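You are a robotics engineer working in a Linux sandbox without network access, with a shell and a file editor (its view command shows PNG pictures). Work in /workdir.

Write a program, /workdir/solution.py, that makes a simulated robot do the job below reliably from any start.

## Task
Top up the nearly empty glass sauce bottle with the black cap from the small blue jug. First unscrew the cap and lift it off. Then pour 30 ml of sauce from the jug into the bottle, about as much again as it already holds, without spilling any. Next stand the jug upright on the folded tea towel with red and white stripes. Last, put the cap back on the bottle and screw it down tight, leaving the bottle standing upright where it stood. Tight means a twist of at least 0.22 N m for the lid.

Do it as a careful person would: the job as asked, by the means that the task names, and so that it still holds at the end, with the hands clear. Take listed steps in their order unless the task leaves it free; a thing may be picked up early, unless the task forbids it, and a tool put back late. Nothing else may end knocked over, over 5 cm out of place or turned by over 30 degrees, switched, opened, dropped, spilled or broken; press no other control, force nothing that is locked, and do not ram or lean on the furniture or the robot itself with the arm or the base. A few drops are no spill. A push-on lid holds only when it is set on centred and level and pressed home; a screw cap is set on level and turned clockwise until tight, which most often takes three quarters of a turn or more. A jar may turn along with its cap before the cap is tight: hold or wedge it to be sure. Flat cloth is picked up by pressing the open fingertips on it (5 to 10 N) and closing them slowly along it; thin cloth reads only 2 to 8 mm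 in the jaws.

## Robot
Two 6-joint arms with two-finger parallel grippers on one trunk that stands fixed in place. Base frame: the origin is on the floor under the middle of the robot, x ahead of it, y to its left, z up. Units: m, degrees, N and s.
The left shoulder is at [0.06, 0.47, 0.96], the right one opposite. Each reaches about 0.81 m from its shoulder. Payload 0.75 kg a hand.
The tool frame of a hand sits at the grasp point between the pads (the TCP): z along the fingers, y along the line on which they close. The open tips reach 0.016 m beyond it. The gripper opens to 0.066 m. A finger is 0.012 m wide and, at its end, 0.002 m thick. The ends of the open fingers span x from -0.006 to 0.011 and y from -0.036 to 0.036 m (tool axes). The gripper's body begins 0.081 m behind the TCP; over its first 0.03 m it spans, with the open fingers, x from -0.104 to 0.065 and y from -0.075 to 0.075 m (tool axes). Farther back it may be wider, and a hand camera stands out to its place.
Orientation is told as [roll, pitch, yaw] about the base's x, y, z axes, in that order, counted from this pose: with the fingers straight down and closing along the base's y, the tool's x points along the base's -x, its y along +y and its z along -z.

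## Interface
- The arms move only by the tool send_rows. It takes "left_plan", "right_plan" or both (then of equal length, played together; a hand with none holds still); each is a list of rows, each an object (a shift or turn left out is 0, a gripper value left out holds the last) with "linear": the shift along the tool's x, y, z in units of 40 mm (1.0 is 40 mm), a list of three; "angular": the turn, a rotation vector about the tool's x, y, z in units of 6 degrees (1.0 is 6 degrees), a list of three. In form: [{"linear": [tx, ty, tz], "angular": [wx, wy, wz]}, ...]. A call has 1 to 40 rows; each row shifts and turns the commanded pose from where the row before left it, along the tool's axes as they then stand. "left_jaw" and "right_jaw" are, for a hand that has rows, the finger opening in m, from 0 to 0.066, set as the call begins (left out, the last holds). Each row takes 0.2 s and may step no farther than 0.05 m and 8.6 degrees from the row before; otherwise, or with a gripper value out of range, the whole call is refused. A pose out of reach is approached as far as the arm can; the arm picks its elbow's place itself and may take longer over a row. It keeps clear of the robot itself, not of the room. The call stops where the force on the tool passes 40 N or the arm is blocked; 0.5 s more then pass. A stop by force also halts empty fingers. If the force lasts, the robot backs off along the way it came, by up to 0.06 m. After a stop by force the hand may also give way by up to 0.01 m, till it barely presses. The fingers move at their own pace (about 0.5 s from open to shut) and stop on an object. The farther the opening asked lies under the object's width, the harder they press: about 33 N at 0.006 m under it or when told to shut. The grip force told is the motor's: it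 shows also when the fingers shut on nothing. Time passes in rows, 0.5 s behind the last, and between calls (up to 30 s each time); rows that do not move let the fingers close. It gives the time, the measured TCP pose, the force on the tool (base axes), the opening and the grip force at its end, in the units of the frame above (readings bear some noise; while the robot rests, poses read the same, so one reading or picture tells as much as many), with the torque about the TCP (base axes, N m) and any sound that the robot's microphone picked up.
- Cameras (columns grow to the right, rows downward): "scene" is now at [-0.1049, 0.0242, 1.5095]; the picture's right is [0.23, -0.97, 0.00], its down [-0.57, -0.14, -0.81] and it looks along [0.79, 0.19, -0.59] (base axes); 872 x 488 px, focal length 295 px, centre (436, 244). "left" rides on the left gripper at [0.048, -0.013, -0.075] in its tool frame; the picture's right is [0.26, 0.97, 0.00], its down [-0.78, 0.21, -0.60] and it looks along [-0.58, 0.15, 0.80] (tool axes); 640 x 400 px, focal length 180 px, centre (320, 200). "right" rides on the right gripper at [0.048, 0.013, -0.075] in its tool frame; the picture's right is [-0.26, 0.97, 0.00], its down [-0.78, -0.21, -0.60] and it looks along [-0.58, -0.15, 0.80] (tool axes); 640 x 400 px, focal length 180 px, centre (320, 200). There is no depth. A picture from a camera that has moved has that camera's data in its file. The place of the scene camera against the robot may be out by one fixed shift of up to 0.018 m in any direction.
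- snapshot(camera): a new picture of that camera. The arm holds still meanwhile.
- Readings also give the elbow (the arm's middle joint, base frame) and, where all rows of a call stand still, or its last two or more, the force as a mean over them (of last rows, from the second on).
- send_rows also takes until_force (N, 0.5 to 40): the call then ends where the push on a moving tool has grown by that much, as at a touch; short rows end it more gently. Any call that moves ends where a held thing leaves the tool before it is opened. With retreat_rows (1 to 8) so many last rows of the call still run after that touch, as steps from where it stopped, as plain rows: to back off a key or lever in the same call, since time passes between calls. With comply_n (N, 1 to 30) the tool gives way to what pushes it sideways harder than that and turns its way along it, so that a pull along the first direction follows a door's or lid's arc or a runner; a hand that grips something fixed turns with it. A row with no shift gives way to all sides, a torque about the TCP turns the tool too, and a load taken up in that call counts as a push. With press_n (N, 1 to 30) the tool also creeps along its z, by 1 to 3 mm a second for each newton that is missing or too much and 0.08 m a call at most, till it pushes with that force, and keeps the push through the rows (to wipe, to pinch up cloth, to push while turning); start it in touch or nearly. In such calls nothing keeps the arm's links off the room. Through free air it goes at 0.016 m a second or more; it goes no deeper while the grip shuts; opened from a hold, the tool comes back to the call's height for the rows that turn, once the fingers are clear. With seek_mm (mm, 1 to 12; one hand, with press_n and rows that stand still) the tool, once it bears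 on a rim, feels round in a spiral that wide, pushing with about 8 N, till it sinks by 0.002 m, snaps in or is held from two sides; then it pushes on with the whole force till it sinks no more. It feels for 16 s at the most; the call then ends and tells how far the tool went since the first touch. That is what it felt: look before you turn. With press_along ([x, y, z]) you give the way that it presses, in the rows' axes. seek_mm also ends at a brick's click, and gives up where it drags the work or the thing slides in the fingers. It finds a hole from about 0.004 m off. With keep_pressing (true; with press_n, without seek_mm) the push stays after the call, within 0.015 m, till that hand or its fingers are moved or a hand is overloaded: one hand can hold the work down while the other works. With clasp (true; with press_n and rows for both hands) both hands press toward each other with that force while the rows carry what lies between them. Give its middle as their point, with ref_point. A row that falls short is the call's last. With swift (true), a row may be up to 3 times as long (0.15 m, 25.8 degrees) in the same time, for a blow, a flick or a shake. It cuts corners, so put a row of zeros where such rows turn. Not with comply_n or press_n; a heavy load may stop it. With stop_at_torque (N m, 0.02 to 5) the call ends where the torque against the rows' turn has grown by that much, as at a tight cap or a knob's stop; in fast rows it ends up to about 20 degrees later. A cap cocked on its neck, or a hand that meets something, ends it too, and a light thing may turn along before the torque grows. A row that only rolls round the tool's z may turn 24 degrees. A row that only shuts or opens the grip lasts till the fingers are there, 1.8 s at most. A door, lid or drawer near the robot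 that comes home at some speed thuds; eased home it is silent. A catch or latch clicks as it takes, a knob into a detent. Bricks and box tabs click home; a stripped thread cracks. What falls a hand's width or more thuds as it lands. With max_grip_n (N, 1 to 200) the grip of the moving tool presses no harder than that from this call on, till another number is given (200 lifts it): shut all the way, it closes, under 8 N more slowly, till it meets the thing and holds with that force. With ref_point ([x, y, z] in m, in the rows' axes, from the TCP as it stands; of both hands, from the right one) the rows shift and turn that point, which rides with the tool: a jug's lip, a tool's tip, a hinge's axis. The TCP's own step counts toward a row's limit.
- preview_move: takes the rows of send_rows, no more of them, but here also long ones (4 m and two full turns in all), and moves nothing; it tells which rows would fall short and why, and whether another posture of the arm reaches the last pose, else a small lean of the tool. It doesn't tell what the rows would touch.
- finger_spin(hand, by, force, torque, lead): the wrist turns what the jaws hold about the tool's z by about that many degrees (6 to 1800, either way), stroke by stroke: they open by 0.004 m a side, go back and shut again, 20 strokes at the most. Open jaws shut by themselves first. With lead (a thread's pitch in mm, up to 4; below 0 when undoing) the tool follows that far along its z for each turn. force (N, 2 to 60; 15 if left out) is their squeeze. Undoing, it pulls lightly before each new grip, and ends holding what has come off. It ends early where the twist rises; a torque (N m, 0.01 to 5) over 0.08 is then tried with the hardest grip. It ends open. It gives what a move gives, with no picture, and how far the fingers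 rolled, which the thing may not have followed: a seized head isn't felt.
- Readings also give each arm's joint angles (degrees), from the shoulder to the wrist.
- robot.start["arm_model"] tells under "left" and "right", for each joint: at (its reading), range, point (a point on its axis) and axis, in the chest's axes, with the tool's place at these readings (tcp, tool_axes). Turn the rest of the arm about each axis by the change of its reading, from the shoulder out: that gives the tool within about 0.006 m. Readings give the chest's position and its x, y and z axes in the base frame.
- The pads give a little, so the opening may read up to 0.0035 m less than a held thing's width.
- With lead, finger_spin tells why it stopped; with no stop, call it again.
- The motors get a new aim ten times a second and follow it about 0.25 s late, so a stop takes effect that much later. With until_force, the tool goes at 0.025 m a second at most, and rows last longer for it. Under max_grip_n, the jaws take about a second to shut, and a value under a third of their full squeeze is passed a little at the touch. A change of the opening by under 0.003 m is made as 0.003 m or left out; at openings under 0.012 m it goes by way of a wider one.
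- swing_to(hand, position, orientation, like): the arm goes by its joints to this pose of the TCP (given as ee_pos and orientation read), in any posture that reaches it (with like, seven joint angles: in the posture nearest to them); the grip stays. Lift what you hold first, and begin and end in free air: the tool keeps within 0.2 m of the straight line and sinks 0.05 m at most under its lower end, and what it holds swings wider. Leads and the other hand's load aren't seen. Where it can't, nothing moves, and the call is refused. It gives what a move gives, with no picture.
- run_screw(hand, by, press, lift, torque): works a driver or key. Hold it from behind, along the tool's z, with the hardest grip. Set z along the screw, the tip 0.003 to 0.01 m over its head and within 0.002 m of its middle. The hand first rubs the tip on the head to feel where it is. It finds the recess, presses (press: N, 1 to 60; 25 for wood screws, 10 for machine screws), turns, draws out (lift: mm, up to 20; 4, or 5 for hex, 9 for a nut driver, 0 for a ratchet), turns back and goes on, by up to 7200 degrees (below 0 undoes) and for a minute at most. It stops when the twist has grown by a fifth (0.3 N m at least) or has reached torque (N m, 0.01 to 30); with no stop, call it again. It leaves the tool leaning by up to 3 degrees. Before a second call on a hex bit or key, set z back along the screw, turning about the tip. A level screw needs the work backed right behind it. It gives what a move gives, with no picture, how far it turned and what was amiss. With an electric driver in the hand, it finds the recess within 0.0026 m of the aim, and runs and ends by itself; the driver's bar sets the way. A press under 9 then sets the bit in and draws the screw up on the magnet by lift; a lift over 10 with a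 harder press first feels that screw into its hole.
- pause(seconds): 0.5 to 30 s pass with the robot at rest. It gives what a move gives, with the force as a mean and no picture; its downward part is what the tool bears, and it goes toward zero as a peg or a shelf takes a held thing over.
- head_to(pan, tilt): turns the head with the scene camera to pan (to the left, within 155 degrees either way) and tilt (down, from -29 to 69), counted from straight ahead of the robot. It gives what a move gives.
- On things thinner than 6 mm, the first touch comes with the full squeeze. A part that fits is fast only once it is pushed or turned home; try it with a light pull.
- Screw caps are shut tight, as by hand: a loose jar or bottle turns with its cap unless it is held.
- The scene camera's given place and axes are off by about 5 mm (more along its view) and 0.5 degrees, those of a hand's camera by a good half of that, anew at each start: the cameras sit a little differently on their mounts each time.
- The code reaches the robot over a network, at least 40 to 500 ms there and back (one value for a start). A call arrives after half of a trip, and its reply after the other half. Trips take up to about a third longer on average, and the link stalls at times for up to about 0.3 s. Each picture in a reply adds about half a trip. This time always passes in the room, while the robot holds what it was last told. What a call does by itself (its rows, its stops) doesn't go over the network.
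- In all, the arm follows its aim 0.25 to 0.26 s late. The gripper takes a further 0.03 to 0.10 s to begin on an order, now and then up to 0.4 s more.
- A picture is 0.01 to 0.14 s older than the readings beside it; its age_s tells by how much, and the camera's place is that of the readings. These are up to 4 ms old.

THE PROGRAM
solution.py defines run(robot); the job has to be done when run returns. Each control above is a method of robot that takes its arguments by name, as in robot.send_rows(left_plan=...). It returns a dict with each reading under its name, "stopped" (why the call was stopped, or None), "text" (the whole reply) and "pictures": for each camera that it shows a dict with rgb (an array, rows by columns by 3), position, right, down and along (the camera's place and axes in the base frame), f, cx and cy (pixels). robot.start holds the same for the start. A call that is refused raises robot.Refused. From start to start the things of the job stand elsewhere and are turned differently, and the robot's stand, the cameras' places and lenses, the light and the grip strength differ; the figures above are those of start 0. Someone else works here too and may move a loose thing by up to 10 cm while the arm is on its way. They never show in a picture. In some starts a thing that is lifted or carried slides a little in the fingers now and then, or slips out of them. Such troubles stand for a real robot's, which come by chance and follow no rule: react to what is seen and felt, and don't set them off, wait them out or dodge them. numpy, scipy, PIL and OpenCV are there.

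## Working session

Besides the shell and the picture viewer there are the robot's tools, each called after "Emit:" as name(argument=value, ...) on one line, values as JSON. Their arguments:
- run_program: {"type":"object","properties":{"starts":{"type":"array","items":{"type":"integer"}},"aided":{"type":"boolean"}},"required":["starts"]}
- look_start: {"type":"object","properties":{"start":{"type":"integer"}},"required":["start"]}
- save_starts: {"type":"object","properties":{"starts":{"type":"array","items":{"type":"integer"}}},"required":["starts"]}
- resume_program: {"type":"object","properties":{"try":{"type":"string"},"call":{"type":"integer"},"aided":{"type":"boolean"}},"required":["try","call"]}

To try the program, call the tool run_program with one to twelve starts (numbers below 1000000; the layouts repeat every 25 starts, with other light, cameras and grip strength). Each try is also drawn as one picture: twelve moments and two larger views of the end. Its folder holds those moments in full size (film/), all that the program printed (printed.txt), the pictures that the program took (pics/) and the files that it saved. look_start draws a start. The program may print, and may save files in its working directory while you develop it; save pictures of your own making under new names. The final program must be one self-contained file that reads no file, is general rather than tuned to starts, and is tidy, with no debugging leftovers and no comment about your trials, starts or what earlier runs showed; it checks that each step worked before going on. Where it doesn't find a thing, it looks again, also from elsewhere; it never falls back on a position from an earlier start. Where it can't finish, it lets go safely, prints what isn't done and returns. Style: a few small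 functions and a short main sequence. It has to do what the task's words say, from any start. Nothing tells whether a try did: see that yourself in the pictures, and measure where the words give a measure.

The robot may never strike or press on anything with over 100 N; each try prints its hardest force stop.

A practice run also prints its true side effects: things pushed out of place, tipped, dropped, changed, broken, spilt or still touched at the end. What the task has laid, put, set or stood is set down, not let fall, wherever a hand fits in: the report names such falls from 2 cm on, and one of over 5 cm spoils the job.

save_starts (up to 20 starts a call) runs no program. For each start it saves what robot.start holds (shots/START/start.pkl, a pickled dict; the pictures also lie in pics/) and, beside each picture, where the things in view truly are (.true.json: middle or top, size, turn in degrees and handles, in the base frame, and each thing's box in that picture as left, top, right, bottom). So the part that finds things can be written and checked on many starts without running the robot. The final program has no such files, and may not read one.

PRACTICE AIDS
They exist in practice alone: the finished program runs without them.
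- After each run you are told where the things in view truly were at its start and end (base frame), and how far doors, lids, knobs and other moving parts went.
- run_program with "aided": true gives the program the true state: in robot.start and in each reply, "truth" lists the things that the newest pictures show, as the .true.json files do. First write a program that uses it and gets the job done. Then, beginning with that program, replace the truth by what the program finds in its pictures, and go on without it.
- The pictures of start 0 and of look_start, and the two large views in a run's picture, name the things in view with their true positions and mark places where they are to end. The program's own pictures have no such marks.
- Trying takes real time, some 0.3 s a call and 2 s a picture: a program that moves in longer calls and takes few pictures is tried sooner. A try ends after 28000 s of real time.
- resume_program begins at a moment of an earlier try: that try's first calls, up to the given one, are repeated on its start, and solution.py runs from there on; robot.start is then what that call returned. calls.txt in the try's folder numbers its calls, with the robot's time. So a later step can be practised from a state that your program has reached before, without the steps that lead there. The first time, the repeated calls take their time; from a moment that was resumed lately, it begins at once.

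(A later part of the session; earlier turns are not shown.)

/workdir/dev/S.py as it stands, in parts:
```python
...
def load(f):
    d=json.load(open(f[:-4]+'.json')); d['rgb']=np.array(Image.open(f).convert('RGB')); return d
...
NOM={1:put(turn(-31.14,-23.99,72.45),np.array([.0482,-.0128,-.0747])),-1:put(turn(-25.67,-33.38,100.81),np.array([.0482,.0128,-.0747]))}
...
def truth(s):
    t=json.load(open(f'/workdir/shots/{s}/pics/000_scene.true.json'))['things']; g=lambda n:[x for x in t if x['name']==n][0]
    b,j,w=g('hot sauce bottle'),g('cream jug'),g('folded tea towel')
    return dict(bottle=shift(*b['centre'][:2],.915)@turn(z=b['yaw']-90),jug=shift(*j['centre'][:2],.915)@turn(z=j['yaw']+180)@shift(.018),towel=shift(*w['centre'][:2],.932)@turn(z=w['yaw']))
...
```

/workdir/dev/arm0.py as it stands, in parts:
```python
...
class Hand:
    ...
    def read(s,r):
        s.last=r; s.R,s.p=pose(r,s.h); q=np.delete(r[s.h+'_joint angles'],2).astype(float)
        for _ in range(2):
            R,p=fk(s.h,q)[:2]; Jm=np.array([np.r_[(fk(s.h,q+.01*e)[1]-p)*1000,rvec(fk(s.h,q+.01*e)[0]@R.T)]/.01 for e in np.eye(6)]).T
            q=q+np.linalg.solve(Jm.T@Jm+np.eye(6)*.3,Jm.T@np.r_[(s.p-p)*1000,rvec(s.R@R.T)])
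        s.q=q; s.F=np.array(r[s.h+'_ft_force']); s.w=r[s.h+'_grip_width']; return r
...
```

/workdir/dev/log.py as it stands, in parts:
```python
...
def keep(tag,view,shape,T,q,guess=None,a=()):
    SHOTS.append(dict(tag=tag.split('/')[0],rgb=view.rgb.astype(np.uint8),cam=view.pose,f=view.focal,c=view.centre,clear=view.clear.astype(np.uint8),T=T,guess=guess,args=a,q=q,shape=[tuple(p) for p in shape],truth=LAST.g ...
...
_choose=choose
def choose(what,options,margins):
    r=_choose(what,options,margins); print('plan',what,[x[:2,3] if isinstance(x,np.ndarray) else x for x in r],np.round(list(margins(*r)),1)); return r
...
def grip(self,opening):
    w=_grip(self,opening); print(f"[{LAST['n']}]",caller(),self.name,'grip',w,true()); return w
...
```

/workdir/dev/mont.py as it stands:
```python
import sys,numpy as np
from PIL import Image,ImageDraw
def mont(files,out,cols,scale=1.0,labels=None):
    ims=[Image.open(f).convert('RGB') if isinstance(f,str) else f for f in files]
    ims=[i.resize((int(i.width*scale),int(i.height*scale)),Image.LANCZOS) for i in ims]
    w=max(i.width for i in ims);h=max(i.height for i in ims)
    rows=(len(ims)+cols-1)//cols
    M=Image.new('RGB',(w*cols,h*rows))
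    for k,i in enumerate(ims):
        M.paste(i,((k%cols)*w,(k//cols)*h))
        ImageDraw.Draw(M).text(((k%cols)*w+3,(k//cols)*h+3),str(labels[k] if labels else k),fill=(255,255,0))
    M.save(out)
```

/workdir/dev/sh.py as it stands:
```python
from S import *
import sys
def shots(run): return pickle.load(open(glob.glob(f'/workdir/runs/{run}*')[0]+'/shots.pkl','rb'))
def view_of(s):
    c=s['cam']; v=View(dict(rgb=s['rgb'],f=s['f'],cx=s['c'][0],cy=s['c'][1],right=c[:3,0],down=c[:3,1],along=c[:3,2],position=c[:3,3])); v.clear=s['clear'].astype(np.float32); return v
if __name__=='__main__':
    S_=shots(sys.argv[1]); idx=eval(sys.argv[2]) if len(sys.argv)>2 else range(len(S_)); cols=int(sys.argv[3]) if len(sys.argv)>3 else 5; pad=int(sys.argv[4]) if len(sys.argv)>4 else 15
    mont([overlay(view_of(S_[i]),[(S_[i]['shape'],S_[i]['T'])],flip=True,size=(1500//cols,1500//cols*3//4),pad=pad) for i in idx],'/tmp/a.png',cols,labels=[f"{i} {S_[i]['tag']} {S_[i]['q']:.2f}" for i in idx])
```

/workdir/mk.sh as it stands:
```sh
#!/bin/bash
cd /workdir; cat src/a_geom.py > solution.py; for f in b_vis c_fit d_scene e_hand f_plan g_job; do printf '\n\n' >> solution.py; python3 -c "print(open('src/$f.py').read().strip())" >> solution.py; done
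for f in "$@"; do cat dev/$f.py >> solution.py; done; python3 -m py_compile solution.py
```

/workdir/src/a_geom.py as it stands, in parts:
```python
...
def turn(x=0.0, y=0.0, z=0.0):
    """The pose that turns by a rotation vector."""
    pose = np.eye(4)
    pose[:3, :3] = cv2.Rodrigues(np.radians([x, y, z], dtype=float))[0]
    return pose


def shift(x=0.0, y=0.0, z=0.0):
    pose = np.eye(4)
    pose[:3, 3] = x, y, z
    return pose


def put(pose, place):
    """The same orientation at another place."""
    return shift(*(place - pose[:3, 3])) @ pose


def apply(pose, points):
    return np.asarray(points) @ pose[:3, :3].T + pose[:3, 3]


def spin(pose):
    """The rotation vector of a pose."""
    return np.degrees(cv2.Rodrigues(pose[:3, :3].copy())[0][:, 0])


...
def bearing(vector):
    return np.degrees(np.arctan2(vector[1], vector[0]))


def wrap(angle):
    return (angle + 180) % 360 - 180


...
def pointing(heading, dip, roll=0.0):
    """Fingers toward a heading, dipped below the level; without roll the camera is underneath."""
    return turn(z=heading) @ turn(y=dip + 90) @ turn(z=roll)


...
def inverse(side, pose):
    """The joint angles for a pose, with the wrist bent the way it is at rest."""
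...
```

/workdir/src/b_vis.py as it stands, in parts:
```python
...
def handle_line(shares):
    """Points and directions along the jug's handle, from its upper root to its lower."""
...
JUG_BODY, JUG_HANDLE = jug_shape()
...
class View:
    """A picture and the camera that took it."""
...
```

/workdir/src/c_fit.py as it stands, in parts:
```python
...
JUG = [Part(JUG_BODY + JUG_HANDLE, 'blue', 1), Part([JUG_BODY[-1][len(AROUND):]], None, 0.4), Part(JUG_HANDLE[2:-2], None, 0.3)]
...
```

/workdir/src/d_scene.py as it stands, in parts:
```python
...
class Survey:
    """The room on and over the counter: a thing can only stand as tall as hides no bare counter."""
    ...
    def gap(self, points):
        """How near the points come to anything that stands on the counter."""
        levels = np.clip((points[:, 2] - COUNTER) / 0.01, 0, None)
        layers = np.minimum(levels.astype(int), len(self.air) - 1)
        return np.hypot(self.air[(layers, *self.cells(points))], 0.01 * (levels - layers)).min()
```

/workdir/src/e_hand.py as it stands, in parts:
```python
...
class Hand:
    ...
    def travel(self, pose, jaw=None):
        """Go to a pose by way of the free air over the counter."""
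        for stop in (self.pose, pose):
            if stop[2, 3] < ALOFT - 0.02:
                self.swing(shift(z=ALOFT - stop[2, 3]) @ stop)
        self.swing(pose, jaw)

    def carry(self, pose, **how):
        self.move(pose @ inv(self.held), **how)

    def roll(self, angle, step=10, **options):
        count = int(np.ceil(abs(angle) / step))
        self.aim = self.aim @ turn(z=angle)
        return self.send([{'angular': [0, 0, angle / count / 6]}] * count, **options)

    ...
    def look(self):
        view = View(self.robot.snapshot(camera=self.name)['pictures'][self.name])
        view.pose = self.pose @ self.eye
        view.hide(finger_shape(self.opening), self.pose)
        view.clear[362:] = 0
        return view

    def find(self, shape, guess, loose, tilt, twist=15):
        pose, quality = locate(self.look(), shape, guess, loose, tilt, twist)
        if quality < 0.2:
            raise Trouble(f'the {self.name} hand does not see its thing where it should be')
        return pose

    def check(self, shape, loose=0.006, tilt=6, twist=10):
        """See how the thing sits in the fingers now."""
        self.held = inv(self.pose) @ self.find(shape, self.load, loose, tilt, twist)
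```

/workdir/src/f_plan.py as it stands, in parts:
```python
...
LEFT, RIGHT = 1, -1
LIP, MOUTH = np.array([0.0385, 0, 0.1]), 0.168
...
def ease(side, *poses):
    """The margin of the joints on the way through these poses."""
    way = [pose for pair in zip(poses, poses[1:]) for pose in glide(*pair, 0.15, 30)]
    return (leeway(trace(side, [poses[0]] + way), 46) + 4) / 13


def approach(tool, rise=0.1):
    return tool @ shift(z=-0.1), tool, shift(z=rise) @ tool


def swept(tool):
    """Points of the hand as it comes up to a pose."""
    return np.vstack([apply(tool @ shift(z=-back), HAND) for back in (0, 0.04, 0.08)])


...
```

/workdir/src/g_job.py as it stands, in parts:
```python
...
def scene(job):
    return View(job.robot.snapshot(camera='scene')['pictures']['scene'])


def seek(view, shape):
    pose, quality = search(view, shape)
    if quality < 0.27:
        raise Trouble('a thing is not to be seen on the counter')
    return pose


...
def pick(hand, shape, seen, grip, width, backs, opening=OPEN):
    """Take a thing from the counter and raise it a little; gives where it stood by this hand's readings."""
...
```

View /workdir/start0/pics/000_scene.png

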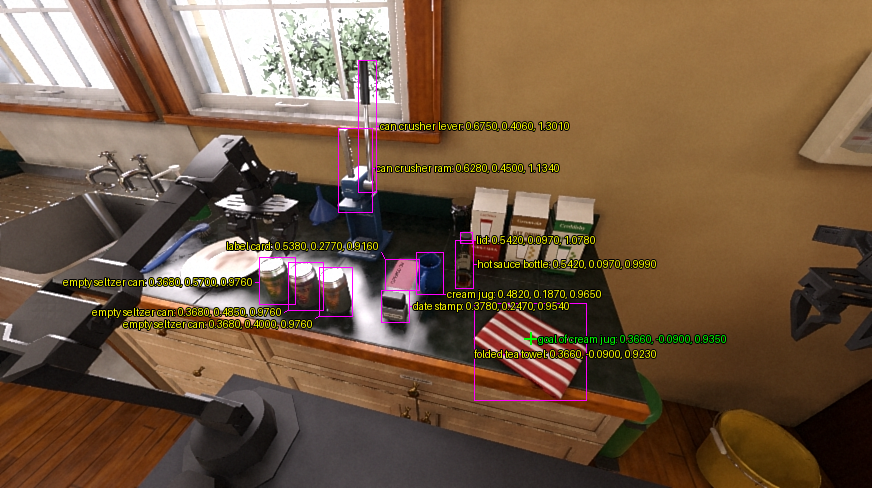

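```bash
cd /workdir; export OMP_NUM_THREADS=1; cat runs/023_start0/printed.txt | cut -c1-220; ls runs/023_start0; cd dev; python3 -c "
from sh import *
S_=shots('023_start0')
for i,s in enumerate(S_):
    r=s['readings']
    if s['tag'] in('fetch_jug','move_jug','pour'): print(i,s['tag'],*[(k,r[k]) for k in r if k.split('_',1)[1] in('ft_force','moment','grip_width','grasp_force') and k.startswith('right' if s['tag']!='move_jug' else 'left')])
t=np.arange(.1,.95,.05);p,a=handle_line(t);ang=np.degrees(np.unwrap(np.arctan2(a[:,2],a[:,0])))
s=np.r_[0,np.cumsum(norm(np.diff(p,axis=0),axis=1))]
print(np.c_[t,p[:,[0,2]]*1000,ang,np.gradient(s*1000,np.radians(ang))].round(2))
"; tail -25 ../runs/023_start0/calls.txt | cut -c1-200
```

```text
==  fetch_bottle at call 0
[1] #0 fetch_bottle/seek scene q0.31 [517.  93.] 37 
plan take the bottle [10, 22] [1.1 0.5 1. ]
[4] #1 fetch_bottle q0.41 [21 -8  8] [ 0 -2  1] 
[6] #2 fetch_bottle q0.34 [-1  1 -4] [0 0 3] 
[9] fetch_bottle left grip 0.0236 hot s[542  96 999]y124.0t1 cream[482 187 965]y180.0t0 lid[ 543   95 1079]y124.0t1
[12] #3 fetch_bottle/check q0.33 [ 0  0 -1] [ 1  0 -2] 
==  hand_over at call 13
[17] #4 hand_over q0.45 [-9 -2 -4] [ 0  3 -4] 
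[19] #5 hand_over q0.40 [2 2 0] [ 1  0 -2] 
[21] hand_over right grip 0.0464 hot s[ 301   61 1135]y21.0t3 cream[482 187 965]y180.0t0 lid[ 305   61 1215]y21.0t3
[22] hand_over/let_go left grip 0.066 hot s[ 301   61 1135]y21.0t3 cream[482 187 965]y180.0t0 lid[ 306   61 1215]y21.0t3
[25] #6 hand_over/check q0.35 [1 4 2] [-1  0 -1] 
==  move_jug at call 26
[27] #7 move_jug/seek scene q0.54 [481. 180.] -1 
plan take the jug [30, 45] [1.  1.2 0.7 2.1]
plan move the jug [array([0.4, 0.1]), 0] [1.  0.9 1.  1.1 1.3 1.3]
[30] #8 move_jug q0.64 [20 -4  8] [-1 -1 -1] 
[32] #9 move_jug q0.59 [-1  2 -2] [1 0 0] 
[35] #10 move_jug q0.54 [-1  0 -1] [0 0 0] 
[37] move_jug left grip 0.0596 hot s[ 360 -365 1226]y-19.0t1 cream[483 186 965]y179.0t1 lid[ 360 -365 1305]y-19.0t1
[40] #11 move_jug/check q0.47 [-1 -2 -2] [2 1 0] 
[43] #12 move_jug/check q0.42 [0 0 0] [0 0 0] 
[56] #13 move_jug/stand scene q0.22 [405. 101.] -1 [5. 1. 0.]
[57] move_jug/stand/let_go left grip 0.066 hot s[ 360 -365 1226]y-19.0t1 cream[405 105 965]y-179.0t0 lid[ 359 -365 1306]y-19.0t1
==  unscrew at call 60
[66] #14 unscrew/offer/check q0.33 [0 0 0] [0 0 0] 
[67] #15 unscrew q0.31 [-2 -3 13] [2 1 0] 
[70] #16 unscrew q0.28 [1 0 2] [-1 -1  1] 
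[74] #17 unscrew q0.30 [0 0 1] [0 0 2] 
[78] unscrew left grip 0.0286 hot s[ 275   78 1132]y23.0t29 cream[403 105 965]y177.0t0 lid[ 256  112 1201]y24.0t29
[79] #18 unscrew/check q0.29 [0 1 0] [ 0  0 -1] 
[89] #19 unscrew/check q0.32 [-1 -1  0] [ 0 -1 -3] 
==  stand_bottle at call 89
[90] #20 stand_bottle/seek scene q0.54 [403. 100.] -4 
plan take the jug's handle [1] [1.  0.8]
plan stand the bottle [array([ 0.52, -0.22]), 60] [1.8 4.8 3.4 2.1 2.6 2.1 3.1 2.1]
[103] #21 stand_bottle/stand scene q0.24 [ 500. -226.] -105 [-20.  -6.   0.]
[104] stand_bottle/stand/let_go right grip 0.066 hot s[ 525 -228  999]y-13.0t0 cream[403 105 965]y177.0t0 lid[ 298  467 1151]y-117.0t1
==  fetch_jug at call 107
[108] #22 fetch_jug/seek scene q0.53 [403. 100.] -4 
[108] #23 fetch_jug scene q0.32 [ 499. -226.] -105 [-21.  -6.  -0.]
plan take the jug's handle [1] [1.  0.8]
plan pour [0, 110] [1.1 2.  1.4 0.7 1.3 1.3 1.1]
[111] #24 fetch_jug q0.52 [16 -3 -9] [-1  0 -1] 
[114] #25 fetch_jug q0.56 [-3 19  9] [0 1 3] 
[117] #26 fetch_jug q0.48 [ 2  0 -2] [0 0 1] 
[120] fetch_jug right grip 0.009 hot s[ 525 -228  999]y-13.0t0 cream[404 105 967]y178.0t5 lid[ 298  467 1151]y-117.0t1
[125] #27 fetch_jug/check q0.47 [-1 -3 -1] [-13   2   3] 
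==  pour at call 126
calls 126 clock 375.3 real 2304 {'snapshot': 135.4, 'send_rows': 2097.8} cpu 73 21:06:36
calls.txt
film
film.png
pics
printed.txt
shots.pkl
solution.py
states.pkl
102 300.1 s send_rows
103 300.5 s snapshot
104 304.7 s send_rows
105 308.2 s send_rows
106 312.4 s send_rows
107 319.4 s send_rows
108 319.8 s snapshot
109 333.2 s send_rows
110 336.1 s send_rows
111 336.6 s snapshot
112 343.5 s send_rows
113 345.4 s send_rows
114 345.9 s snapshot
115 349.9 s send_rows
116 351.9 s send_rows
117 352.4 s snapshot
118 356.5 s send_rows
119 358.5 s send_rows
120 360.4 s send_rows
121 363.3 s send_rows
122 365.2 s send_rows
123 367.3 s send_rows
124 369.4 s send_rows
125 369.8 s snapshot
126 375.3 s send_rowsTraceback (most recent call last):
  File "<string>", line 6, in <module>
    if s['tag'] in('fetch_jug','move_jug','pour'): print(i,s['tag'],*[(k,r[k]) for k in r if k.split('_',1)[1] in('ft_force','moment','grip_width','grasp_force') and k.startswith('right' if s['tag']!='move_jug' else 'left')])
                                                                                             ~~~~~~~~~~~~~~^^^
IndexError: list index out of range
```

```bash
cd /workdir; export OMP_NUM_THREADS=1; cd dev; python3 -c "
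from sh import *
S_=shots('023_start0')
for i,s in enumerate(S_):
    r=s['readings']
    if s['tag'] in('fetch_jug','move_jug','pour'): print(i,s['tag'],*[(k,r[k]) for k in r if k.split('_',1)[-1] in('ft_force','moment','grip_width','grasp_force') and k.startswith('right' if s['tag']!='move_jug' else 'left')])
t=np.arange(.1,.95,.05);p,a=handle_line(t);ang=np.degrees(np.unwrap(np.arctan2(a[:,2],a[:,0])))
s=np.r_[0,np.cumsum(norm(np.diff(p,axis=0),axis=1))]
print(np.c_[t,p[:,[0,2]]*1000,ang,np.gradient(s*1000,np.radians(ang))].round(2))
"; python3 sh.py 023_start0 "[24,25,26,27]" 4 30; ls -la --time-style=full-iso ../runs/023_start0/pics | head -40
```

```text
7 move_jug ('left_ft_force', [-0.7, 0.3, -1.0]) ('left_moment', [-0.02, -0.1, -0.02]) ('left_grip_width', 0.066) ('left_grasp_force', 0.0)
8 move_jug ('left_ft_force', [-2.6, 6.0, -7.0]) ('left_moment', [-0.18, -0.14, -0.19]) ('left_grip_width', 0.066) ('left_grasp_force', 0.0)
9 move_jug ('left_ft_force', [-2.8, 4.7, -3.5]) ('left_moment', [-0.22, -0.03, -0.16]) ('left_grip_width', 0.066) ('left_grasp_force', 0.0)
10 move_jug ('left_ft_force', [-1.4, 1.8, -1.8]) ('left_moment', [0.07, 0.15, 0.13]) ('left_grip_width', 0.066) ('left_grasp_force', 0.0)
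11 move_jug ('left_ft_force', [1.5, -1.6, -6.1]) ('left_moment', [-0.02, 0.15, 0.13]) ('left_grip_width', 0.0596) ('left_grasp_force', 32.7)
12 move_jug ('left_ft_force', [4.9, -8.2, 0.4]) ('left_moment', [0.03, 0.15, 0.11]) ('left_grip_width', 0.0596) ('left_grasp_force', 33.5)
13 move_jug ('left_ft_force', [-2.4, 3.8, -6.6]) ('left_moment', [-0.17, 0.0, -0.19]) ('left_grip_width', 0.0596) ('left_grasp_force', 32.7)
22 fetch_jug ('right_ft_force', [-2.0, 0.1, -3.4]) ('right_moment', [-0.13, -0.26, -0.02]) ('right_grip_width', 0.066) ('right_grasp_force', 0.1)
23 fetch_jug ('right_ft_force', [-2.0, 0.1, -3.4]) ('right_moment', [-0.13, -0.26, -0.02]) ('right_grip_width', 0.066) ('right_grasp_force', 0.1)
24 fetch_jug ('right_ft_force', [2.1, 1.9, -1.9]) ('right_moment', [0.28, -0.14, -0.15]) ('right_grip_width', 0.032) ('right_grasp_force', 0.1)
25 fetch_jug ('right_ft_force', [1.4, 1.2, -0.7]) ('right_moment', [0.08, 0.08, 0.12]) ('right_grip_width', 0.032) ('right_grasp_force', 0.1)
26 fetch_jug ('right_ft_force', [3.9, 4.4, 0.0]) ('right_moment', [0.02, 0.05, 0.32]) ('right_grip_width', 0.032) ('right_grasp_force', 0.0)
27 fetch_jug ('right_ft_force', [4.2, 5.4, -8.4]) ('right_moment', [0.1, 0.39, 0.13]) ('right_grip_width', 0.008) ('right_grasp_force', 33.0)
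[[  0.1  -39.68  86.2  168.94  38.07]
 [  0.15 -45.75  86.91 178.14  34.7 ]
 [  0.2  -51.25  86.61 188.34  28.65]
 [  0.25 -56.16  85.41 199.41  24.72]
 [  0.3  -60.44  83.41 211.07  22.46]
 [  0.35 -64.04  80.69 222.99  21.54]
 [  0.4  -66.95  77.36 234.83  21.66]
 [  0.45 -69.11  73.51 246.35  22.58]
 [  0.5  -70.5   69.25 257.43  24.11]
 [  0.55 -71.08  64.67 268.03  26.13]
 [  0.6  -70.81  59.86 278.16  28.62]
 [  0.65 -69.67  54.92 287.85  31.63]
 [  0.7  -67.6   49.96 297.12  35.33]
 [  0.75 -64.59  45.06 305.95  39.94]
 [  0.8  -60.59  40.33 314.31  45.8 ]
 [  0.85 -55.56  35.86 322.18  53.28]
 [  0.9  -49.48  31.75 329.52  57.3 ]]
total 12700
drwxr-xr-x 2 agent agent   4096 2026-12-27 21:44:32.874185531 +0000 .
drwxr-xr-x 4 agent agent   4096 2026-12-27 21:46:48.138635623 +0000 ..
-rw-r--r-- 1 agent agent    197 1970-01-01 00:00:00.000000000 +0000 000_left.json
-rw-r--r-- 1 agent agent 383652 1970-01-01 00:00:00.000000000 +0000 000_left.png
-rw-r--r-- 1 agent agent    198 1970-01-01 00:00:00.000000000 +0000 000_right.json
-rw-r--r-- 1 agent agent 355550 1970-01-01 00:00:00.000000000 +0000 000_right.png
-rw-r--r-- 1 agent agent    197 1970-01-01 00:00:00.000000000 +0000 000_scene.json
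-rw-r--r-- 1 agent agent 657601 1970-01-01 00:00:00.000000000 +0000 000_scene.png
-rw-r--r-- 1 agent agent    198 1970-01-01 00:00:00.000000000 +0000 001_scene.json
-rw-r--r-- 1 agent agent 657793 1970-01-01 00:00:00.000000000 +0000 001_scene.png
-rw-r--r-- 1 agent agent    199 1970-01-01 00:00:00.000000000 +0000 005_left.json
-rw-r--r-- 1 agent agent 362022 1970-01-01 00:00:00.000000000 +0000 005_left.png
-rw-r--r-- 1 agent agent    195 1970-01-01 00:00:00.000000000 +0000 008_left.json
-rw-r--r-- 1 agent agent 365767 1970-01-01 00:00:00.000000000 +0000 008_left.png
-rw-r--r-- 1 agent agent    196 1970-01-01 00:00:00.000000000 +0000 016_left.json
-rw-r--r-- 1 agent agent 355150 1970-01-01 00:00:00.000000000 +0000 016_left.png
-rw-r--r-- 1 agent agent    195 1970-01-01 00:00:00.000000000 +0000 024_right.json
-rw-r--r-- 1 agent agent 395286 1970-01-01 00:00:00.000000000 +0000 024_right.png
-rw-r--r-- 1 agent agent    196 1970-01-01 00:00:00.000000000 +0000 027_right.json
-rw-r--r-- 1 agent agent 377744 1970-01-01 00:00:00.000000000 +0000 027_right.png
-rw-r--r-- 1 agent agent    197 1970-01-01 00:00:00.000000000 +0000 036_right.json
-rw-r--r-- 1 agent agent 373830 1970-01-01 00:00:00.000000000 +0000 036_right.png
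-rw-r--r-- 1 agent agent    198 1970-01-01 00:00:00.000000000 +0000 039_scene.json
-rw-r--r-- 1 agent agent 660040 1970-01-01 00:00:00.000000000 +0000 039_scene.png
-rw-r--r-- 1 agent agent    199 1970-01-01 00:00:00.000000000 +0000 043_left.json
-rw-r--r-- 1 agent agent 364186 1970-01-01 00:00:00.000000000 +0000 043_left.png
-rw-r--r-- 1 agent agent    200 1970-01-01 00:00:00.000000000 +0000 046_left.json
-rw-r--r-- 1 agent agent 346895 1970-01-01 00:00:00.000000000 +0000 046_left.png
-rw-r--r-- 1 agent agent    198 1970-01-01 00:00:00.000000000 +0000 049_left.json
-rw-r--r-- 1 agent agent 344708 1970-01-01 00:00:00.000000000 +0000 049_left.png
-rw-r--r-- 1 agent agent    198 1970-01-01 00:00:00.000000000 +0000 056_left.json
-rw-r--r-- 1 agent agent 336429 1970-01-01 00:00:00.000000000 +0000 056_left.png
-rw-r--r-- 1 agent agent    196 1970-01-01 00:00:00.000000000 +0000 060_left.json
-rw-r--r-- 1 agent agent 343857 1970-01-01 00:00:00.000000000 +0000 060_left.png
-rw-r--r-- 1 agent agent    198 1970-01-01 00:00:00.000000000 +0000 075_scene.json
-rw-r--r-- 1 agent agent 660400 1970-01-01 00:00:00.000000000 +0000 075_scene.png
-rw-r--r-- 1 agent agent    200 1970-01-01 00:00:00.000000000 +0000 088_right.json
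-rw-r--r-- 1 agent agent 351952 1970-01-01 00:00:00.000000000 +0000 088_right.png
-rw-r--r-- 1 agent agent    201 1970-01-01 00:00:00.000000000 +0000 089_left.json
```

View /tmp/a.png

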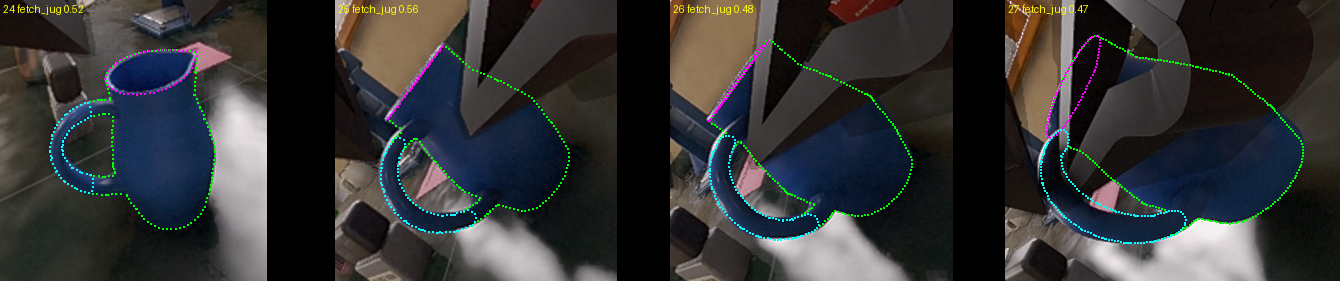

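```bash
cd /workdir; export OMP_NUM_THREADS=1 OPENBLAS_NUM_THREADS=1; cd dev; cat > w1.py <<'E'
from S import *
def pour_grip(side,c=25,z=.075,dip=12): return shift(z=z)@pointing((90+c)*side,dip)@shift(-.003,0,-.008)
# width needed: jug surface points inside the finger's x/z outline
def dense(pieces,n=60):
    out=[]
    for p in pieces:
        h=len(p)//2; a,b=p[:h],p[h:]
        a=np.vstack([a*(1-u)+np.roll(a,1,0)*u for u in np.linspace(0,1,6)]); b=np.vstack([b*(1-u)+np.roll(b,1,0)*u for u in np.linspace(0,1,6)])
        out+= [a*(1-t)+b*t for t in np.linspace(0,1,n)]
    return np.vstack(out)
B,H=dense(JUG_BODY),dense(JUG_HANDLE,10)
for c in (15,20,25,30):
  for z in (.072,.075,.078):
    r=[]
    for P in (B,H):
        q=apply(inv(pour_grip(1,c,z)),P)*1000; zz=q[:,2]
        lo=np.interp(zz,[-32,0,16],[-17.5,-6,-2]); hi=np.interp(zz,[-32,0,16],[17.5,11,8]); rec=np.interp(zz,[-32,0,16],[4.5,1,-.6])
        m=(zz<16)&(zz>-72)&(q[:,0]>lo)&(q[:,0]<hi)
        if P is H: m&=np.abs(q[:,1])<42
        r+=[((s*q[m,1]-rec[m]).max().round(1), q[m][(s*q[m,1]-rec[m]).argmax()].round()[[0,2]]) if m.any() else None for s in ((1,-1) if P is B else (np.sign(q[:,1].mean()),))]
    print(c,z,r)
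for s in range(25):
    pic=load(f'/workdir/shots/{s}/pics/000_scene.png'); v=View(pic); T=truth(s); sv=Survey(v,T['jug'])
    print(s,[(round(bearing(t[:3,2])),round(sv.gap(swept(t)+[0,0,.02])/.05,1),round(ease(LEFT,*approach(t,.15)),1)) for side in (1,-1) for t in [T['jug']@pour_grip(side)]])
E
python3 w1.py
```

```text
15 0.072 [(np.float64(31.8), array([ 8., 13.])), (np.float64(31.8), array([ 8., 13.])), None]
15 0.075 [(np.float64(31.0), array([ 8., 14.])), (np.float64(31.4), array([-7., -3.])), (np.float64(31.6), array([-3., 12.]))]
15 0.078 [(np.float64(30.3), array([ 9., 13.])), (np.float64(33.0), array([-7., -4.])), (np.float64(37.7), array([-3., 12.]))]
20 0.072 [(np.float64(31.8), array([ 9., 12.])), (np.float64(31.8), array([ 9., 11.])), None]
20 0.075 [(np.float64(31.1), array([ 8., 12.])), (np.float64(31.1), array([-8., -7.])), (np.float64(28.3), array([-3., 11.]))]
20 0.078 [(np.float64(30.3), array([ 9., 13.])), (np.float64(32.6), array([-9., -7.])), (np.float64(33.6), array([-2., 13.]))]
25 0.072 [(np.float64(31.8), array([ 9., 11.])), (np.float64(31.8), array([ 9., 12.])), None]
25 0.075 [(np.float64(31.1), array([ 8., 14.])), (np.float64(31.1), array([ 8., 12.])), None]
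25 0.078 [(np.float64(30.3), array([ 9., 13.])), (np.float64(32.0), array([-8., -5.])), (np.float64(31.2), array([-2., 15.]))]
30 0.072 [(np.float64(31.8), array([ 8., 13.])), (np.float64(31.8), array([ 8., 13.])), None]
30 0.075 [(np.float64(31.0), array([ 8., 14.])), (np.float64(31.0), array([ 8., 14.])), None]
30 0.078 [(np.float64(30.3), array([ 9., 13.])), (np.float64(31.1), array([-9., -9.])), (np.float64(27.7), array([-1., 16.]))]
0 [(115, np.float64(0.0), np.float64(-2.5)), (-115, np.float64(0.0), np.float64(0.2))]
1 [(115, np.float64(0.0), np.float64(-2.3)), (-115, np.float64(0.0), np.float64(0.4))]
2 [(116, np.float64(0.0), np.float64(-2.7)), (-114, np.float64(0.0), np.float64(-2.2))]
3 [(-151, np.float64(0.1), np.float64(-0.5)), (-21, np.float64(0.5), np.float64(1.4))]
4 [(21, np.float64(0.2), np.float64(-0.3)), (151, np.float64(0.0), np.float64(-3.5))]
5 [(99, np.float64(0.0), np.float64(-2.2)), (-131, np.float64(0.4), np.float64(-2.2))]
6 [(-92, np.float64(0.0), np.float64(3.2)), (38, np.float64(2.0), np.float64(0.9))]
7 [(117, np.float64(0.0), np.float64(-2.6)), (-113, np.float64(0.0), np.float64(-2.2))]
8 [(124, np.float64(0.0), np.float64(-3.0)), (-106, np.float64(0.2), np.float64(-2.2))]
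9 [(-69, np.float64(0.0), np.float64(2.5)), (61, np.float64(0.0), np.float64(-2.2))]
10 [(41, np.float64(0.6), np.float64(-2.2)), (171, np.float64(0.1), np.float64(-2.6))]
11 [(-174, np.float64(0.0), np.float64(-2.5)), (-44, np.float64(0.0), np.float64(1.3))]
12 [(115, np.float64(0.0), np.float64(-2.6)), (-115, np.float64(0.0), np.float64(0.1))]
13 [(111, np.float64(0.0), np.float64(-2.2)), (-119, np.float64(0.0), np.float64(0.5))]
14 [(129, np.float64(0.0), np.float64(-3.1)), (-101, np.float64(0.0), np.float64(-2.2))]
15 [(111, np.float64(0.0), np.float64(-2.2)), (-119, np.float64(0.7), np.float64(-2.2))]
16 [(40, np.float64(1.4), np.float64(1.4)), (170, np.float64(0.0), np.float64(-2.9))]
17 [(115, np.float64(0.1), np.float64(-2.8)), (-115, np.float64(0.1), np.float64(-2.1))]
18 [(108, np.float64(0.0), np.float64(-2.2)), (-122, np.float64(0.0), np.float64(-2.2))]
19 [(148, np.float64(0.0), np.float64(-3.9)), (-82, np.float64(0.2), np.float64(2.1))]
20 [(72, np.float64(1.2), np.float64(-2.2)), (-158, np.float64(0.0), np.float64(-2.2))]
21 [(83, np.float64(1.1), np.float64(-2.2)), (-147, np.float64(0.0), np.float64(-2.2))]
22 [(-64, np.float64(0.1), np.float64(1.7)), (66, np.float64(1.1), np.float64(-0.7))]
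23 [(115, np.float64(0.0), np.float64(-3.1)), (-115, np.float64(0.0), np.float64(2.0))]
24 [(115, np.float64(0.0), np.float64(-2.7)), (-115, np.float64(0.0), np.float64(-0.5))]
```

```bash
cd /workdir; cat > dev/g2.py <<'E'
VERBOSE=True
def pour_grip(side,c=27,z=.0765,dip=12): return shift(z=z)@pointing((90+c)*side,dip)@shift(-.003,0,-.008)
def test(job):
    L,R=job.left,job.right; view=scene(job); seen=seek(view,JUG); sv=Survey(view,seen)
    side=max((1,-1),key=lambda s:ease(LEFT,*approach(seen@pour_grip(s),.15))); grip=pour_grip(side); print('side',side)
    drift=(pick(L,JUG,seen,lambda p:p@grip,.061,(.085,.055))-seen)[:3,3]
    L.carry(shift(*drift+[0,0,.17])@seen); L.check(JUG)
    print('held',spin(grip@L.held).round(1),((grip@L.held)[:3,3]*1000).round(1))
    lip=np.array([.36,.05,1.17]); heading=-65-90*side
    P=lambda tilt: shift(*lip)@turn(z=heading)@turn(y=tilt)@turn(z=-27*side)@shift(*-LIP)
    L.carry(P(0)); L.check(JUG)
    tool=pointing(115,10); R.travel(put(tool,lip+apply(turn(z=115),[-.19,0,-.02])-tool[:3,:3]@R.eye[:3,3]))
    j=R.find(JUG,L.load,.04,6); last=L.load
    for tilt in (25,35,40,45,50,55,60,65,70):
        L.carry(P(tilt),step=.008,angle=3,within=.01)
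        j=R.find(JUG,j@inv(last)@L.load,.006,4,4); last=L.load
        print(tilt,'jug',spin(inv(P(0))@j).round(1),'cmd',spin(inv(P(0))@last).round(1),'lip',((apply(j,LIP)-lip)*1000).round(1),L.opening,L.readings['left_moment'])
        if tilt in(55,60):
            for k in range(2): job.robot.pause(seconds=1.5); keep('wait',R.look(),JUG,j,0)
    L.check(JUG); print('held',spin(grip@L.held).round(1),((grip@L.held)[:3,3]*1000).round(1))
    L.carry(P(20),angle=6); R.find(JUG,j@inv(last)@L.load,.006,4,4)
STEPS=[test]
E
./mk.sh log g2
```

```text
(no output)
```

Emit:
run_program(starts=[6,16,3], aided=true)

```text
start 6: the program ran to its end; ended at 65 s after 24 calls; force stops 0; side effects: cream jug is still touched; picture: runs/025_start6/film.png
truly, at the start (base frame, m): hot sauce bottle middle [0.535, 0.164, 0.999], turned -133.0 degrees; cream jug middle [0.388, 0.109, 0.965], turned -27.0 degrees; folded tea towel middle [0.518, -0.088, 0.923], turned -88.0 degrees; lid middle [0.535, 0.164, 1.078], turned -133.0 degrees; empty seltzer can middle [0.368, 0.55, 0.976], turned -90.0 degrees; empty seltzer can middle [0.368, 0.635, 0.976], turned -90.0 degrees; empty seltzer can middle [0.368, 0.72, 0.976], turned -90.0 degrees; date stamp middle [0.378, 0.232, 0.954], turned -90.0 degrees; can crusher ram middle [0.628, 0.6, 1.134], slid to -0.0 (shut 0.0, open 0.126); label card middle [0.538, 0.262, 0.916], turned 0.0 degrees; can crusher lever middle [0.675, 0.556, 1.301], turned to -0.0 degrees (shut 0.0, open 115.0)
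truly, at the end (base frame, m): hot sauce bottle middle [0.535, 0.164, 0.999], turned -133.0 degrees; cream jug middle [0.418, 0.061, 1.129], turned -2.0 degrees; folded tea towel middle [0.518, -0.088, 0.923], turned -88.0 degrees; lid middle [0.535, 0.164, 1.078], turned -133.0 degrees; date stamp middle [0.383, 0.223, 0.954], turned -88.0 degrees; empty carton middle [0.7, -0.03, 1.032], turned -90.0 degrees; empty carton middle [0.7, 0.085, 1.032], turned -90.0 degrees; label card middle [0.538, 0.262, 0.916], turned 0.0 degrees; empty carton middle [0.7, 0.2, 1.032], turned -90.0 degrees
truly, parts that move: can crusher ram slides from 0 (shut) to 126 (open) mm: -0 at the start, -0 to -0 on the way, -0 at the end; can crusher lever turns from 0 (shut) to 115 (open) degrees: -0 at the start, -0 to -0 on the way, -0 at the end; returns cupboard drawer slides from 0 (shut) to 420 (open) mm: 0 at the start, 0 to 0 on the way, 0 at the end
==  test at call 0
[1] #0 test/seek scene q0.60 [368. 119.] 154 
side 1
[4] #1 test q0.46 [-5  3  5] [ 0  1 -6] hot s[535 164 999]y-133.0t0 cream[388 109 965]y-27.0t0 lid[ 535  164 1078]y-133.0t0
[7] #2 test q0.24 [12 -7 11] [-1 -3  3] hot s[535 164 999]y-133.0t0 cream[388 109 965]y-27.0t0 lid[ 535  164 1078]y-133.0t0
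[9] #3 test q0.24 [ 1 -1 -3] [0 0 0] hot s[535 164 999]y-133.0t0 cream[388 109 965]y-27.0t0 lid[ 535  164 1078]y-133.0t0
[12] test left grip 0.06 hot s[535 164 999]y-133.0t0 cream[385 105 965]y-34.0t0 lid[ 535  164 1078]y-133.0t0
[15] #4 test/check q0.32 [ 1  0 -2] [ 1  0 -7] hot s[535 164 999]y-133.0t0 cream[387 106 991]y-34.0t0 lid[ 535  164 1078]y-133.0t0
[18] #5 test/check q0.35 [ 1 -1  0] [0 0 0] hot s[535 164 999]y-133.0t0 cream[ 393  106 1148]y-22.0t2 lid[ 535  164 1078]y-133.0t0
held [ 0.1 -0.8 -7.3] [-0.7  1.2 -2.8]
[20] #6 test/check q0.37 [ 1 -1  1] [ 0 -2  0] hot s[535 164 999]y-133.0t0 cream[ 411   53 1117]y2.0t2 lid[ 535  164 1078]y-133.0t0
[22] #7 test q0.54 [-13  12 -16] [-4  1  1] hot s[535 164 999]y-133.0t0 cream[ 411   53 1117]y2.0t2 lid[ 535  164 1078]y-133.0t0
[24] #8 test q0.57 [-7 -3 -9] [-2  1  0] hot s[535 164 999]y-133.0t0 cream[ 418   61 1129]y-2.0t21 lid[ 535  164 1078]y-133.0t0
25 jug [-5.6 18.5  2. ] cmd [-11.3  21.1   0.5] lip [-16.4  10.7 -27. ] 0.06 [0.16, 0.28, 0.18]
Traceback (most recent call last):
  File "solution.py", line 1104, in test
    L.carry(P(tilt),step=.008,angle=3,within=.01)
    ~~~~~~~^^^^^^^^^^^^^^^^^^^^^^^^^^^^^^^^^^^^^^
  File "solution.py", line 605, in carry
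    self.move(pose @ inv(self.held), **how)
    ~~~~~~~~~^^^^^^^^^^^^^^^^^^^^^^^^^^^^^^
  File "solution.py", line 582, in move
    raise Trouble(f'the {self.name} arm cannot go that way')
<run_path>.Trouble: the left arm cannot go that way
calls 24 clock 64.3 real 176 {'snapshot': 13.1, 'send_rows': 144.1} cpu 18 22:09:34

start 16: the program ran to its end; ended at 44 s after 19 calls; force stops 0; side effects: cream jug is still touched; picture: runs/025_start16/film.png
truly, at the start (base frame, m): hot sauce bottle middle [0.602, 0.052, 0.999], turned 175.0 degrees; cream jug middle [0.48, 0.193, 0.965], turned 105.0 degrees; folded tea towel middle [0.395, -0.091, 0.923], turned -84.0 degrees; lid middle [0.602, 0.052, 1.078], turned 175.0 degrees; empty seltzer can middle [0.368, 0.55, 0.976], turned -90.0 degrees; empty seltzer can middle [0.368, 0.635, 0.976], turned -90.0 degrees; date stamp middle [0.378, 0.3, 0.954], turned -90.0 degrees; empty seltzer can middle [0.368, 0.72, 0.976], turned -90.0 degrees; can crusher ram middle [0.628, 0.6, 1.134], slid to -0.0 (shut 0.0, open 0.126); label card middle [0.538, 0.33, 0.916], turned 0.0 degrees; can crusher lever middle [0.675, 0.556, 1.301], turned to -0.0 degrees (shut 0.0, open 115.0)
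truly, at the end (base frame, m): hot sauce bottle middle [0.602, 0.052, 0.999], turned 175.0 degrees; cream jug middle [0.478, 0.19, 1.126], turned 109.0 degrees; folded tea towel middle [0.395, -0.091, 0.923], turned -84.0 degrees; date stamp middle [0.378, 0.3, 0.954], turned -90.0 degrees; empty carton middle [0.7, 0.2, 1.032], turned -90.0 degrees; empty carton middle [0.7, 0.085, 1.032], turned -90.0 degrees; label card middle [0.538, 0.33, 0.916], turned 0.0 degrees; empty carton middle [0.7, -0.03, 1.032], turned -90.0 degrees; lid middle [0.81, 0.3, 1.034], turned 180.0 degrees; spare jar middle [0.81, 0.3, 0.976], turned -180.0 degrees; returns cupboard drawer middle [0.489, 0.32, 0.751], slid to 0.0 (shut 0.0, open 0.42); empty seltzer can middle [0.368, 0.55, 0.976], turned -90.0 degrees
truly, parts that move: can crusher ram slides from 0 (shut) to 126 (open) mm: -0 at the start, -0 to -0 on the way, -0 at the end; can crusher lever turns from 0 (shut) to 115 (open) degrees: -0 at the start, -0 to -0 on the way, -0 at the end; returns cupboard drawer slides from 0 (shut) to 420 (open) mm: 0 at the start, 0 to 0 on the way, 0 at the end
==  test at call 0
[1] #0 test/seek scene q0.56 [466. 179.] -75 
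side 1
[4] #1 test q0.60 [ 18 -19   1] [ 1 -2 -4] hot s[602  52 999]y175.0t0 cream[480 193 965]y105.0t0 lid[ 602   52 1078]y175.0t0
[6] #2 test q0.44 [-1  5 -6] [1 3 1] hot s[602  52 999]y175.0t0 cream[480 193 965]y105.0t0 lid[ 602   52 1078]y175.0t0
[9] #3 test q0.39 [0 1 0] [0 0 0] hot s[602  52 999]y175.0t0 cream[480 193 965]y105.0t0 lid[ 602   52 1078]y175.0t0
[13] test left grip 0.0612 hot s[602  52 999]y175.0t0 cream[485 193 965]y100.0t0 lid[ 602   52 1078]y175.0t0
[16] #4 test/check q0.33 [2 1 1] [ 2  0 -5] hot s[602  52 999]y175.0t0 cream[484 193 990]y100.0t0 lid[ 602   52 1078]y175.0t0
[19] #5 test/check q0.33 [1 2 1] [0 1 0] hot s[602  52 999]y175.0t0 cream[ 478  190 1126]y109.0t4 lid[ 602   52 1078]y175.0t0
held [-1.1  2.3 -5. ] [-5.1  1.6  2.1]
Traceback (most recent call last):
  File "solution.py", line 1100, in test
    L.carry(P(0)); L.check(JUG)
    ~~~~~~~^^^^^^
  File "solution.py", line 605, in carry
    self.move(pose @ inv(self.held), **how)
    ~~~~~~~~~^^^^^^^^^^^^^^^^^^^^^^^^^^^^^^
  File "solution.py", line 582, in move
    raise Trouble(f'the {self.name} arm cannot go that way')
<run_path>.Trouble: the left arm cannot go that way
calls 19 clock 43.7 real 117 {'snapshot': 8.8, 'send_rows': 96.4} cpu 12 22:09:35

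start 3: the program ran to its end; ended at 53 s after 19 calls; force stops 0; side effects: cream jug is still touched; picture: runs/025_start3/film.png
truly, at the start (base frame, m): hot sauce bottle middle [0.571, 0.138, 0.999], turned -119.0 degrees; cream jug middle [0.34, 0.187, 0.965], turned -86.0 degrees; folded tea towel middle [0.401, -0.012, 0.923], turned -97.0 degrees; lid middle [0.571, 0.138, 1.078], turned -119.0 degrees; empty seltzer can middle [0.368, 0.55, 0.976], turned -90.0 degrees; date stamp middle [0.344, 0.34, 0.954], turned -90.0 degrees; empty seltzer can middle [0.368, 0.635, 0.976], turned -90.0 degrees; empty seltzer can middle [0.368, 0.72, 0.976], turned -90.0 degrees; label card middle [0.504, 0.37, 0.916], turned 0.0 degrees; can crusher ram middle [0.628, 0.6, 1.134], slid to -0.0 (shut 0.0, open 0.126); can crusher lever middle [0.675, 0.556, 1.301], turned to -0.0 degrees (shut 0.0, open 115.0)
truly, at the end (base frame, m): hot sauce bottle middle [0.571, 0.138, 0.999], turned -119.0 degrees; cream jug middle [0.339, 0.188, 1.133], turned -83.0 degrees; folded tea towel middle [0.401, -0.012, 0.923], turned -97.0 degrees; lid middle [0.571, 0.138, 1.078], turned -119.0 degrees; date stamp middle [0.344, 0.34, 0.954], turned -90.0 degrees; label card middle [0.504, 0.37, 0.916], turned 0.0 degrees; empty seltzer can middle [0.368, 0.55, 0.976], turned -90.0 degrees; empty carton middle [0.7, 0.2, 1.032], turned -90.0 degrees; empty carton middle [0.7, 0.085, 1.032], turned -90.0 degrees
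truly, parts that move: can crusher ram slides from 0 (shut) to 126 (open) mm: -0 at the start, -0 to -0 on the way, -0 at the end; can crusher lever turns from 0 (shut) to 115 (open) degrees: -0 at the start, -0 to -0 on the way, -0 at the end; returns cupboard drawer slides from 0 (shut) to 420 (open) mm: 0 at the start, 0 to 0 on the way, 0 at the end
==  test at call 0
[1] #0 test/seek scene q0.54 [339. 214.] 97 
side -1
[4] #1 test q0.50 [-9 -9  4] [ 1  1 -1] hot s[571 138 999]y-119.0t0 cream[340 187 965]y-86.0t0 lid[ 571  138 1078]y-119.0t0
[7] #2 test q0.43 [ 8  2 -6] [ 0 -1 -2] hot s[571 138 999]y-119.0t0 cream[340 187 965]y-86.0t0 lid[ 571  138 1078]y-119.0t0
[9] #3 test q0.43 [0 0 1] [ 0 -1  1] hot s[571 138 999]y-119.0t0 cream[340 187 965]y-86.0t0 lid[ 571  138 1078]y-119.0t0
[14] test left grip 0.0623 hot s[571 138 999]y-119.0t0 cream[341 187 965]y-85.0t0 lid[ 571  138 1078]y-119.0t0
[17] #4 test/check q0.35 [2 0 1] [-1  0  1] hot s[571 138 999]y-119.0t0 cream[341 187 990]y-85.0t0 lid[ 571  138 1078]y-119.0t0
[19] #5 test/check q0.34 [-1  1 -1] [ 2 -1  0] hot s[571 138 999]y-119.0t0 cream[ 339  188 1133]y-83.0t1 lid[ 571  138 1078]y-119.0t0
held [-1.1 -1.   0.5] [ 1.4 -2.1  1.4]
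Traceback (most recent call last):
  File "solution.py", line 1100, in test
    L.carry(P(0)); L.check(JUG)
    ~~~~~~~^^^^^^
  File "solution.py", line 605, in carry
    self.move(pose @ inv(self.held), **how)
    ~~~~~~~~~^^^^^^^^^^^^^^^^^^^^^^^^^^^^^^
  File "solution.py", line 582, in move
    raise Trouble(f'the {self.name} arm cannot go that way')
<run_path>.Trouble: the left arm cannot go that way
calls 19 clock 51.7 real 127 {'snapshot': 11.5, 'send_rows': 101.2} cpu 14 22:09:32
```

```bash
cd /workdir; python3 - <<'E'
s=open('dev/g2.py').read()
s=s.replace("""    lip=np.array([.36,.05,1.17]); heading=-65-90*side
    P=lambda tilt: shift(*lip)@turn(z=heading)@turn(y=tilt)@turn(z=-27*side)@shift(*-LIP)
""","""    Q=lambda lip,h,tilt: shift(*lip)@turn(z=h-90*side)@turn(y=tilt)@turn(z=-27*side)@shift(*-LIP)
    def eye(lip,h):
        tool=pointing(h,10); return put(tool,lip+apply(turn(z=h),[-.19,0,-.02])-tool[:3,:3]@R.eye[:3,3])
    def margins(lip,h,g):
        yield ease(LEFT,L.pose,*(Q(lip,h,t)@grip for t in (0,35,70)))
        yield ease(RIGHT,eye(lip,g))
        yield 1.5-abs(wrap(g-h-180))/50
    lip,h,g=choose('test',product([np.array([x,y,z]) for x in (.3,.36,.42) for y in (-.05,.05) for z in (1.1,1.14)],range(-90,21,15),range(60,151,15)),margins) if 0 else _choose('test',product([np.array([x,y,z]) for x in (.3,.36,.42) for y in (-.05,.05) for z in (1.1,1.14)],range(-90,21,15),range(60,151,15)),margins)
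    print(lip,h,g,choose.last); P=lambda tilt:Q(lip,h,tilt)
""").replace("""tool=pointing(115,10); R.travel(put(tool,lip+apply(turn(z=115),[-.19,0,-.02])-tool[:3,:3]@R.eye[:3,3]))""","R.travel(eye(lip,g))")
open('dev/g2.py','w').write(s)
E
./mk.sh log g2; cd dev; OMP_NUM_THREADS=1 python3 -c "
from S import *
def pour_grip(side,c=27,z=.0765,dip=12): return shift(z=z)@pointing((90+c)*side,dip)@shift(-.003,0,-.008)
for s,side in ((6,1),(16,1),(3,-1)):
    grip=pour_grip(side); start=shift(z=.17)@truth(s)['jug']@grip
    Q=lambda lip,h,tilt: shift(*lip)@turn(z=h-90*side)@turn(y=tilt)@turn(z=-27*side)@shift(*-LIP)
    def eye(lip,h):
        tool=pointing(h,10); return put(tool,lip+apply(turn(z=h),[-.19,0,-.02])-tool[:3,:3]@NOM[-1][:3,3])
    def margins(lip,h,g):
        yield ease(LEFT,start,*(Q(lip,h,t)@grip for t in (0,35,70)))
        yield ease(RIGHT,eye(lip,g))
        yield 1.5-abs(wrap(g-h-180))/50
    print(inverse(1,start).round(),choose('test',product([np.array([x,y,z]) for x in (.3,.36,.42) for y in (-.05,.05) for z in (1.1,1.14)],range(-90,21,15),range(60,151,15)),margins),choose.last)
"
```

```text
[ 26.  -2. 102.  82.  63. -96.] (array([ 0.42, -0.05,  1.14]), -90, 90) [0.7 4.  1.5]
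[ 57.  32.  53. -79. 100.  87.] (array([ 0.3 , -0.05,  1.1 ]), -45, 135) [0.8 1.3 1.5]
[ 64. -28. 127. -82.  40.  89.] (array([ 0.36, -0.05,  1.14]), -15, 120) [0.6 1.7 0.6]
```

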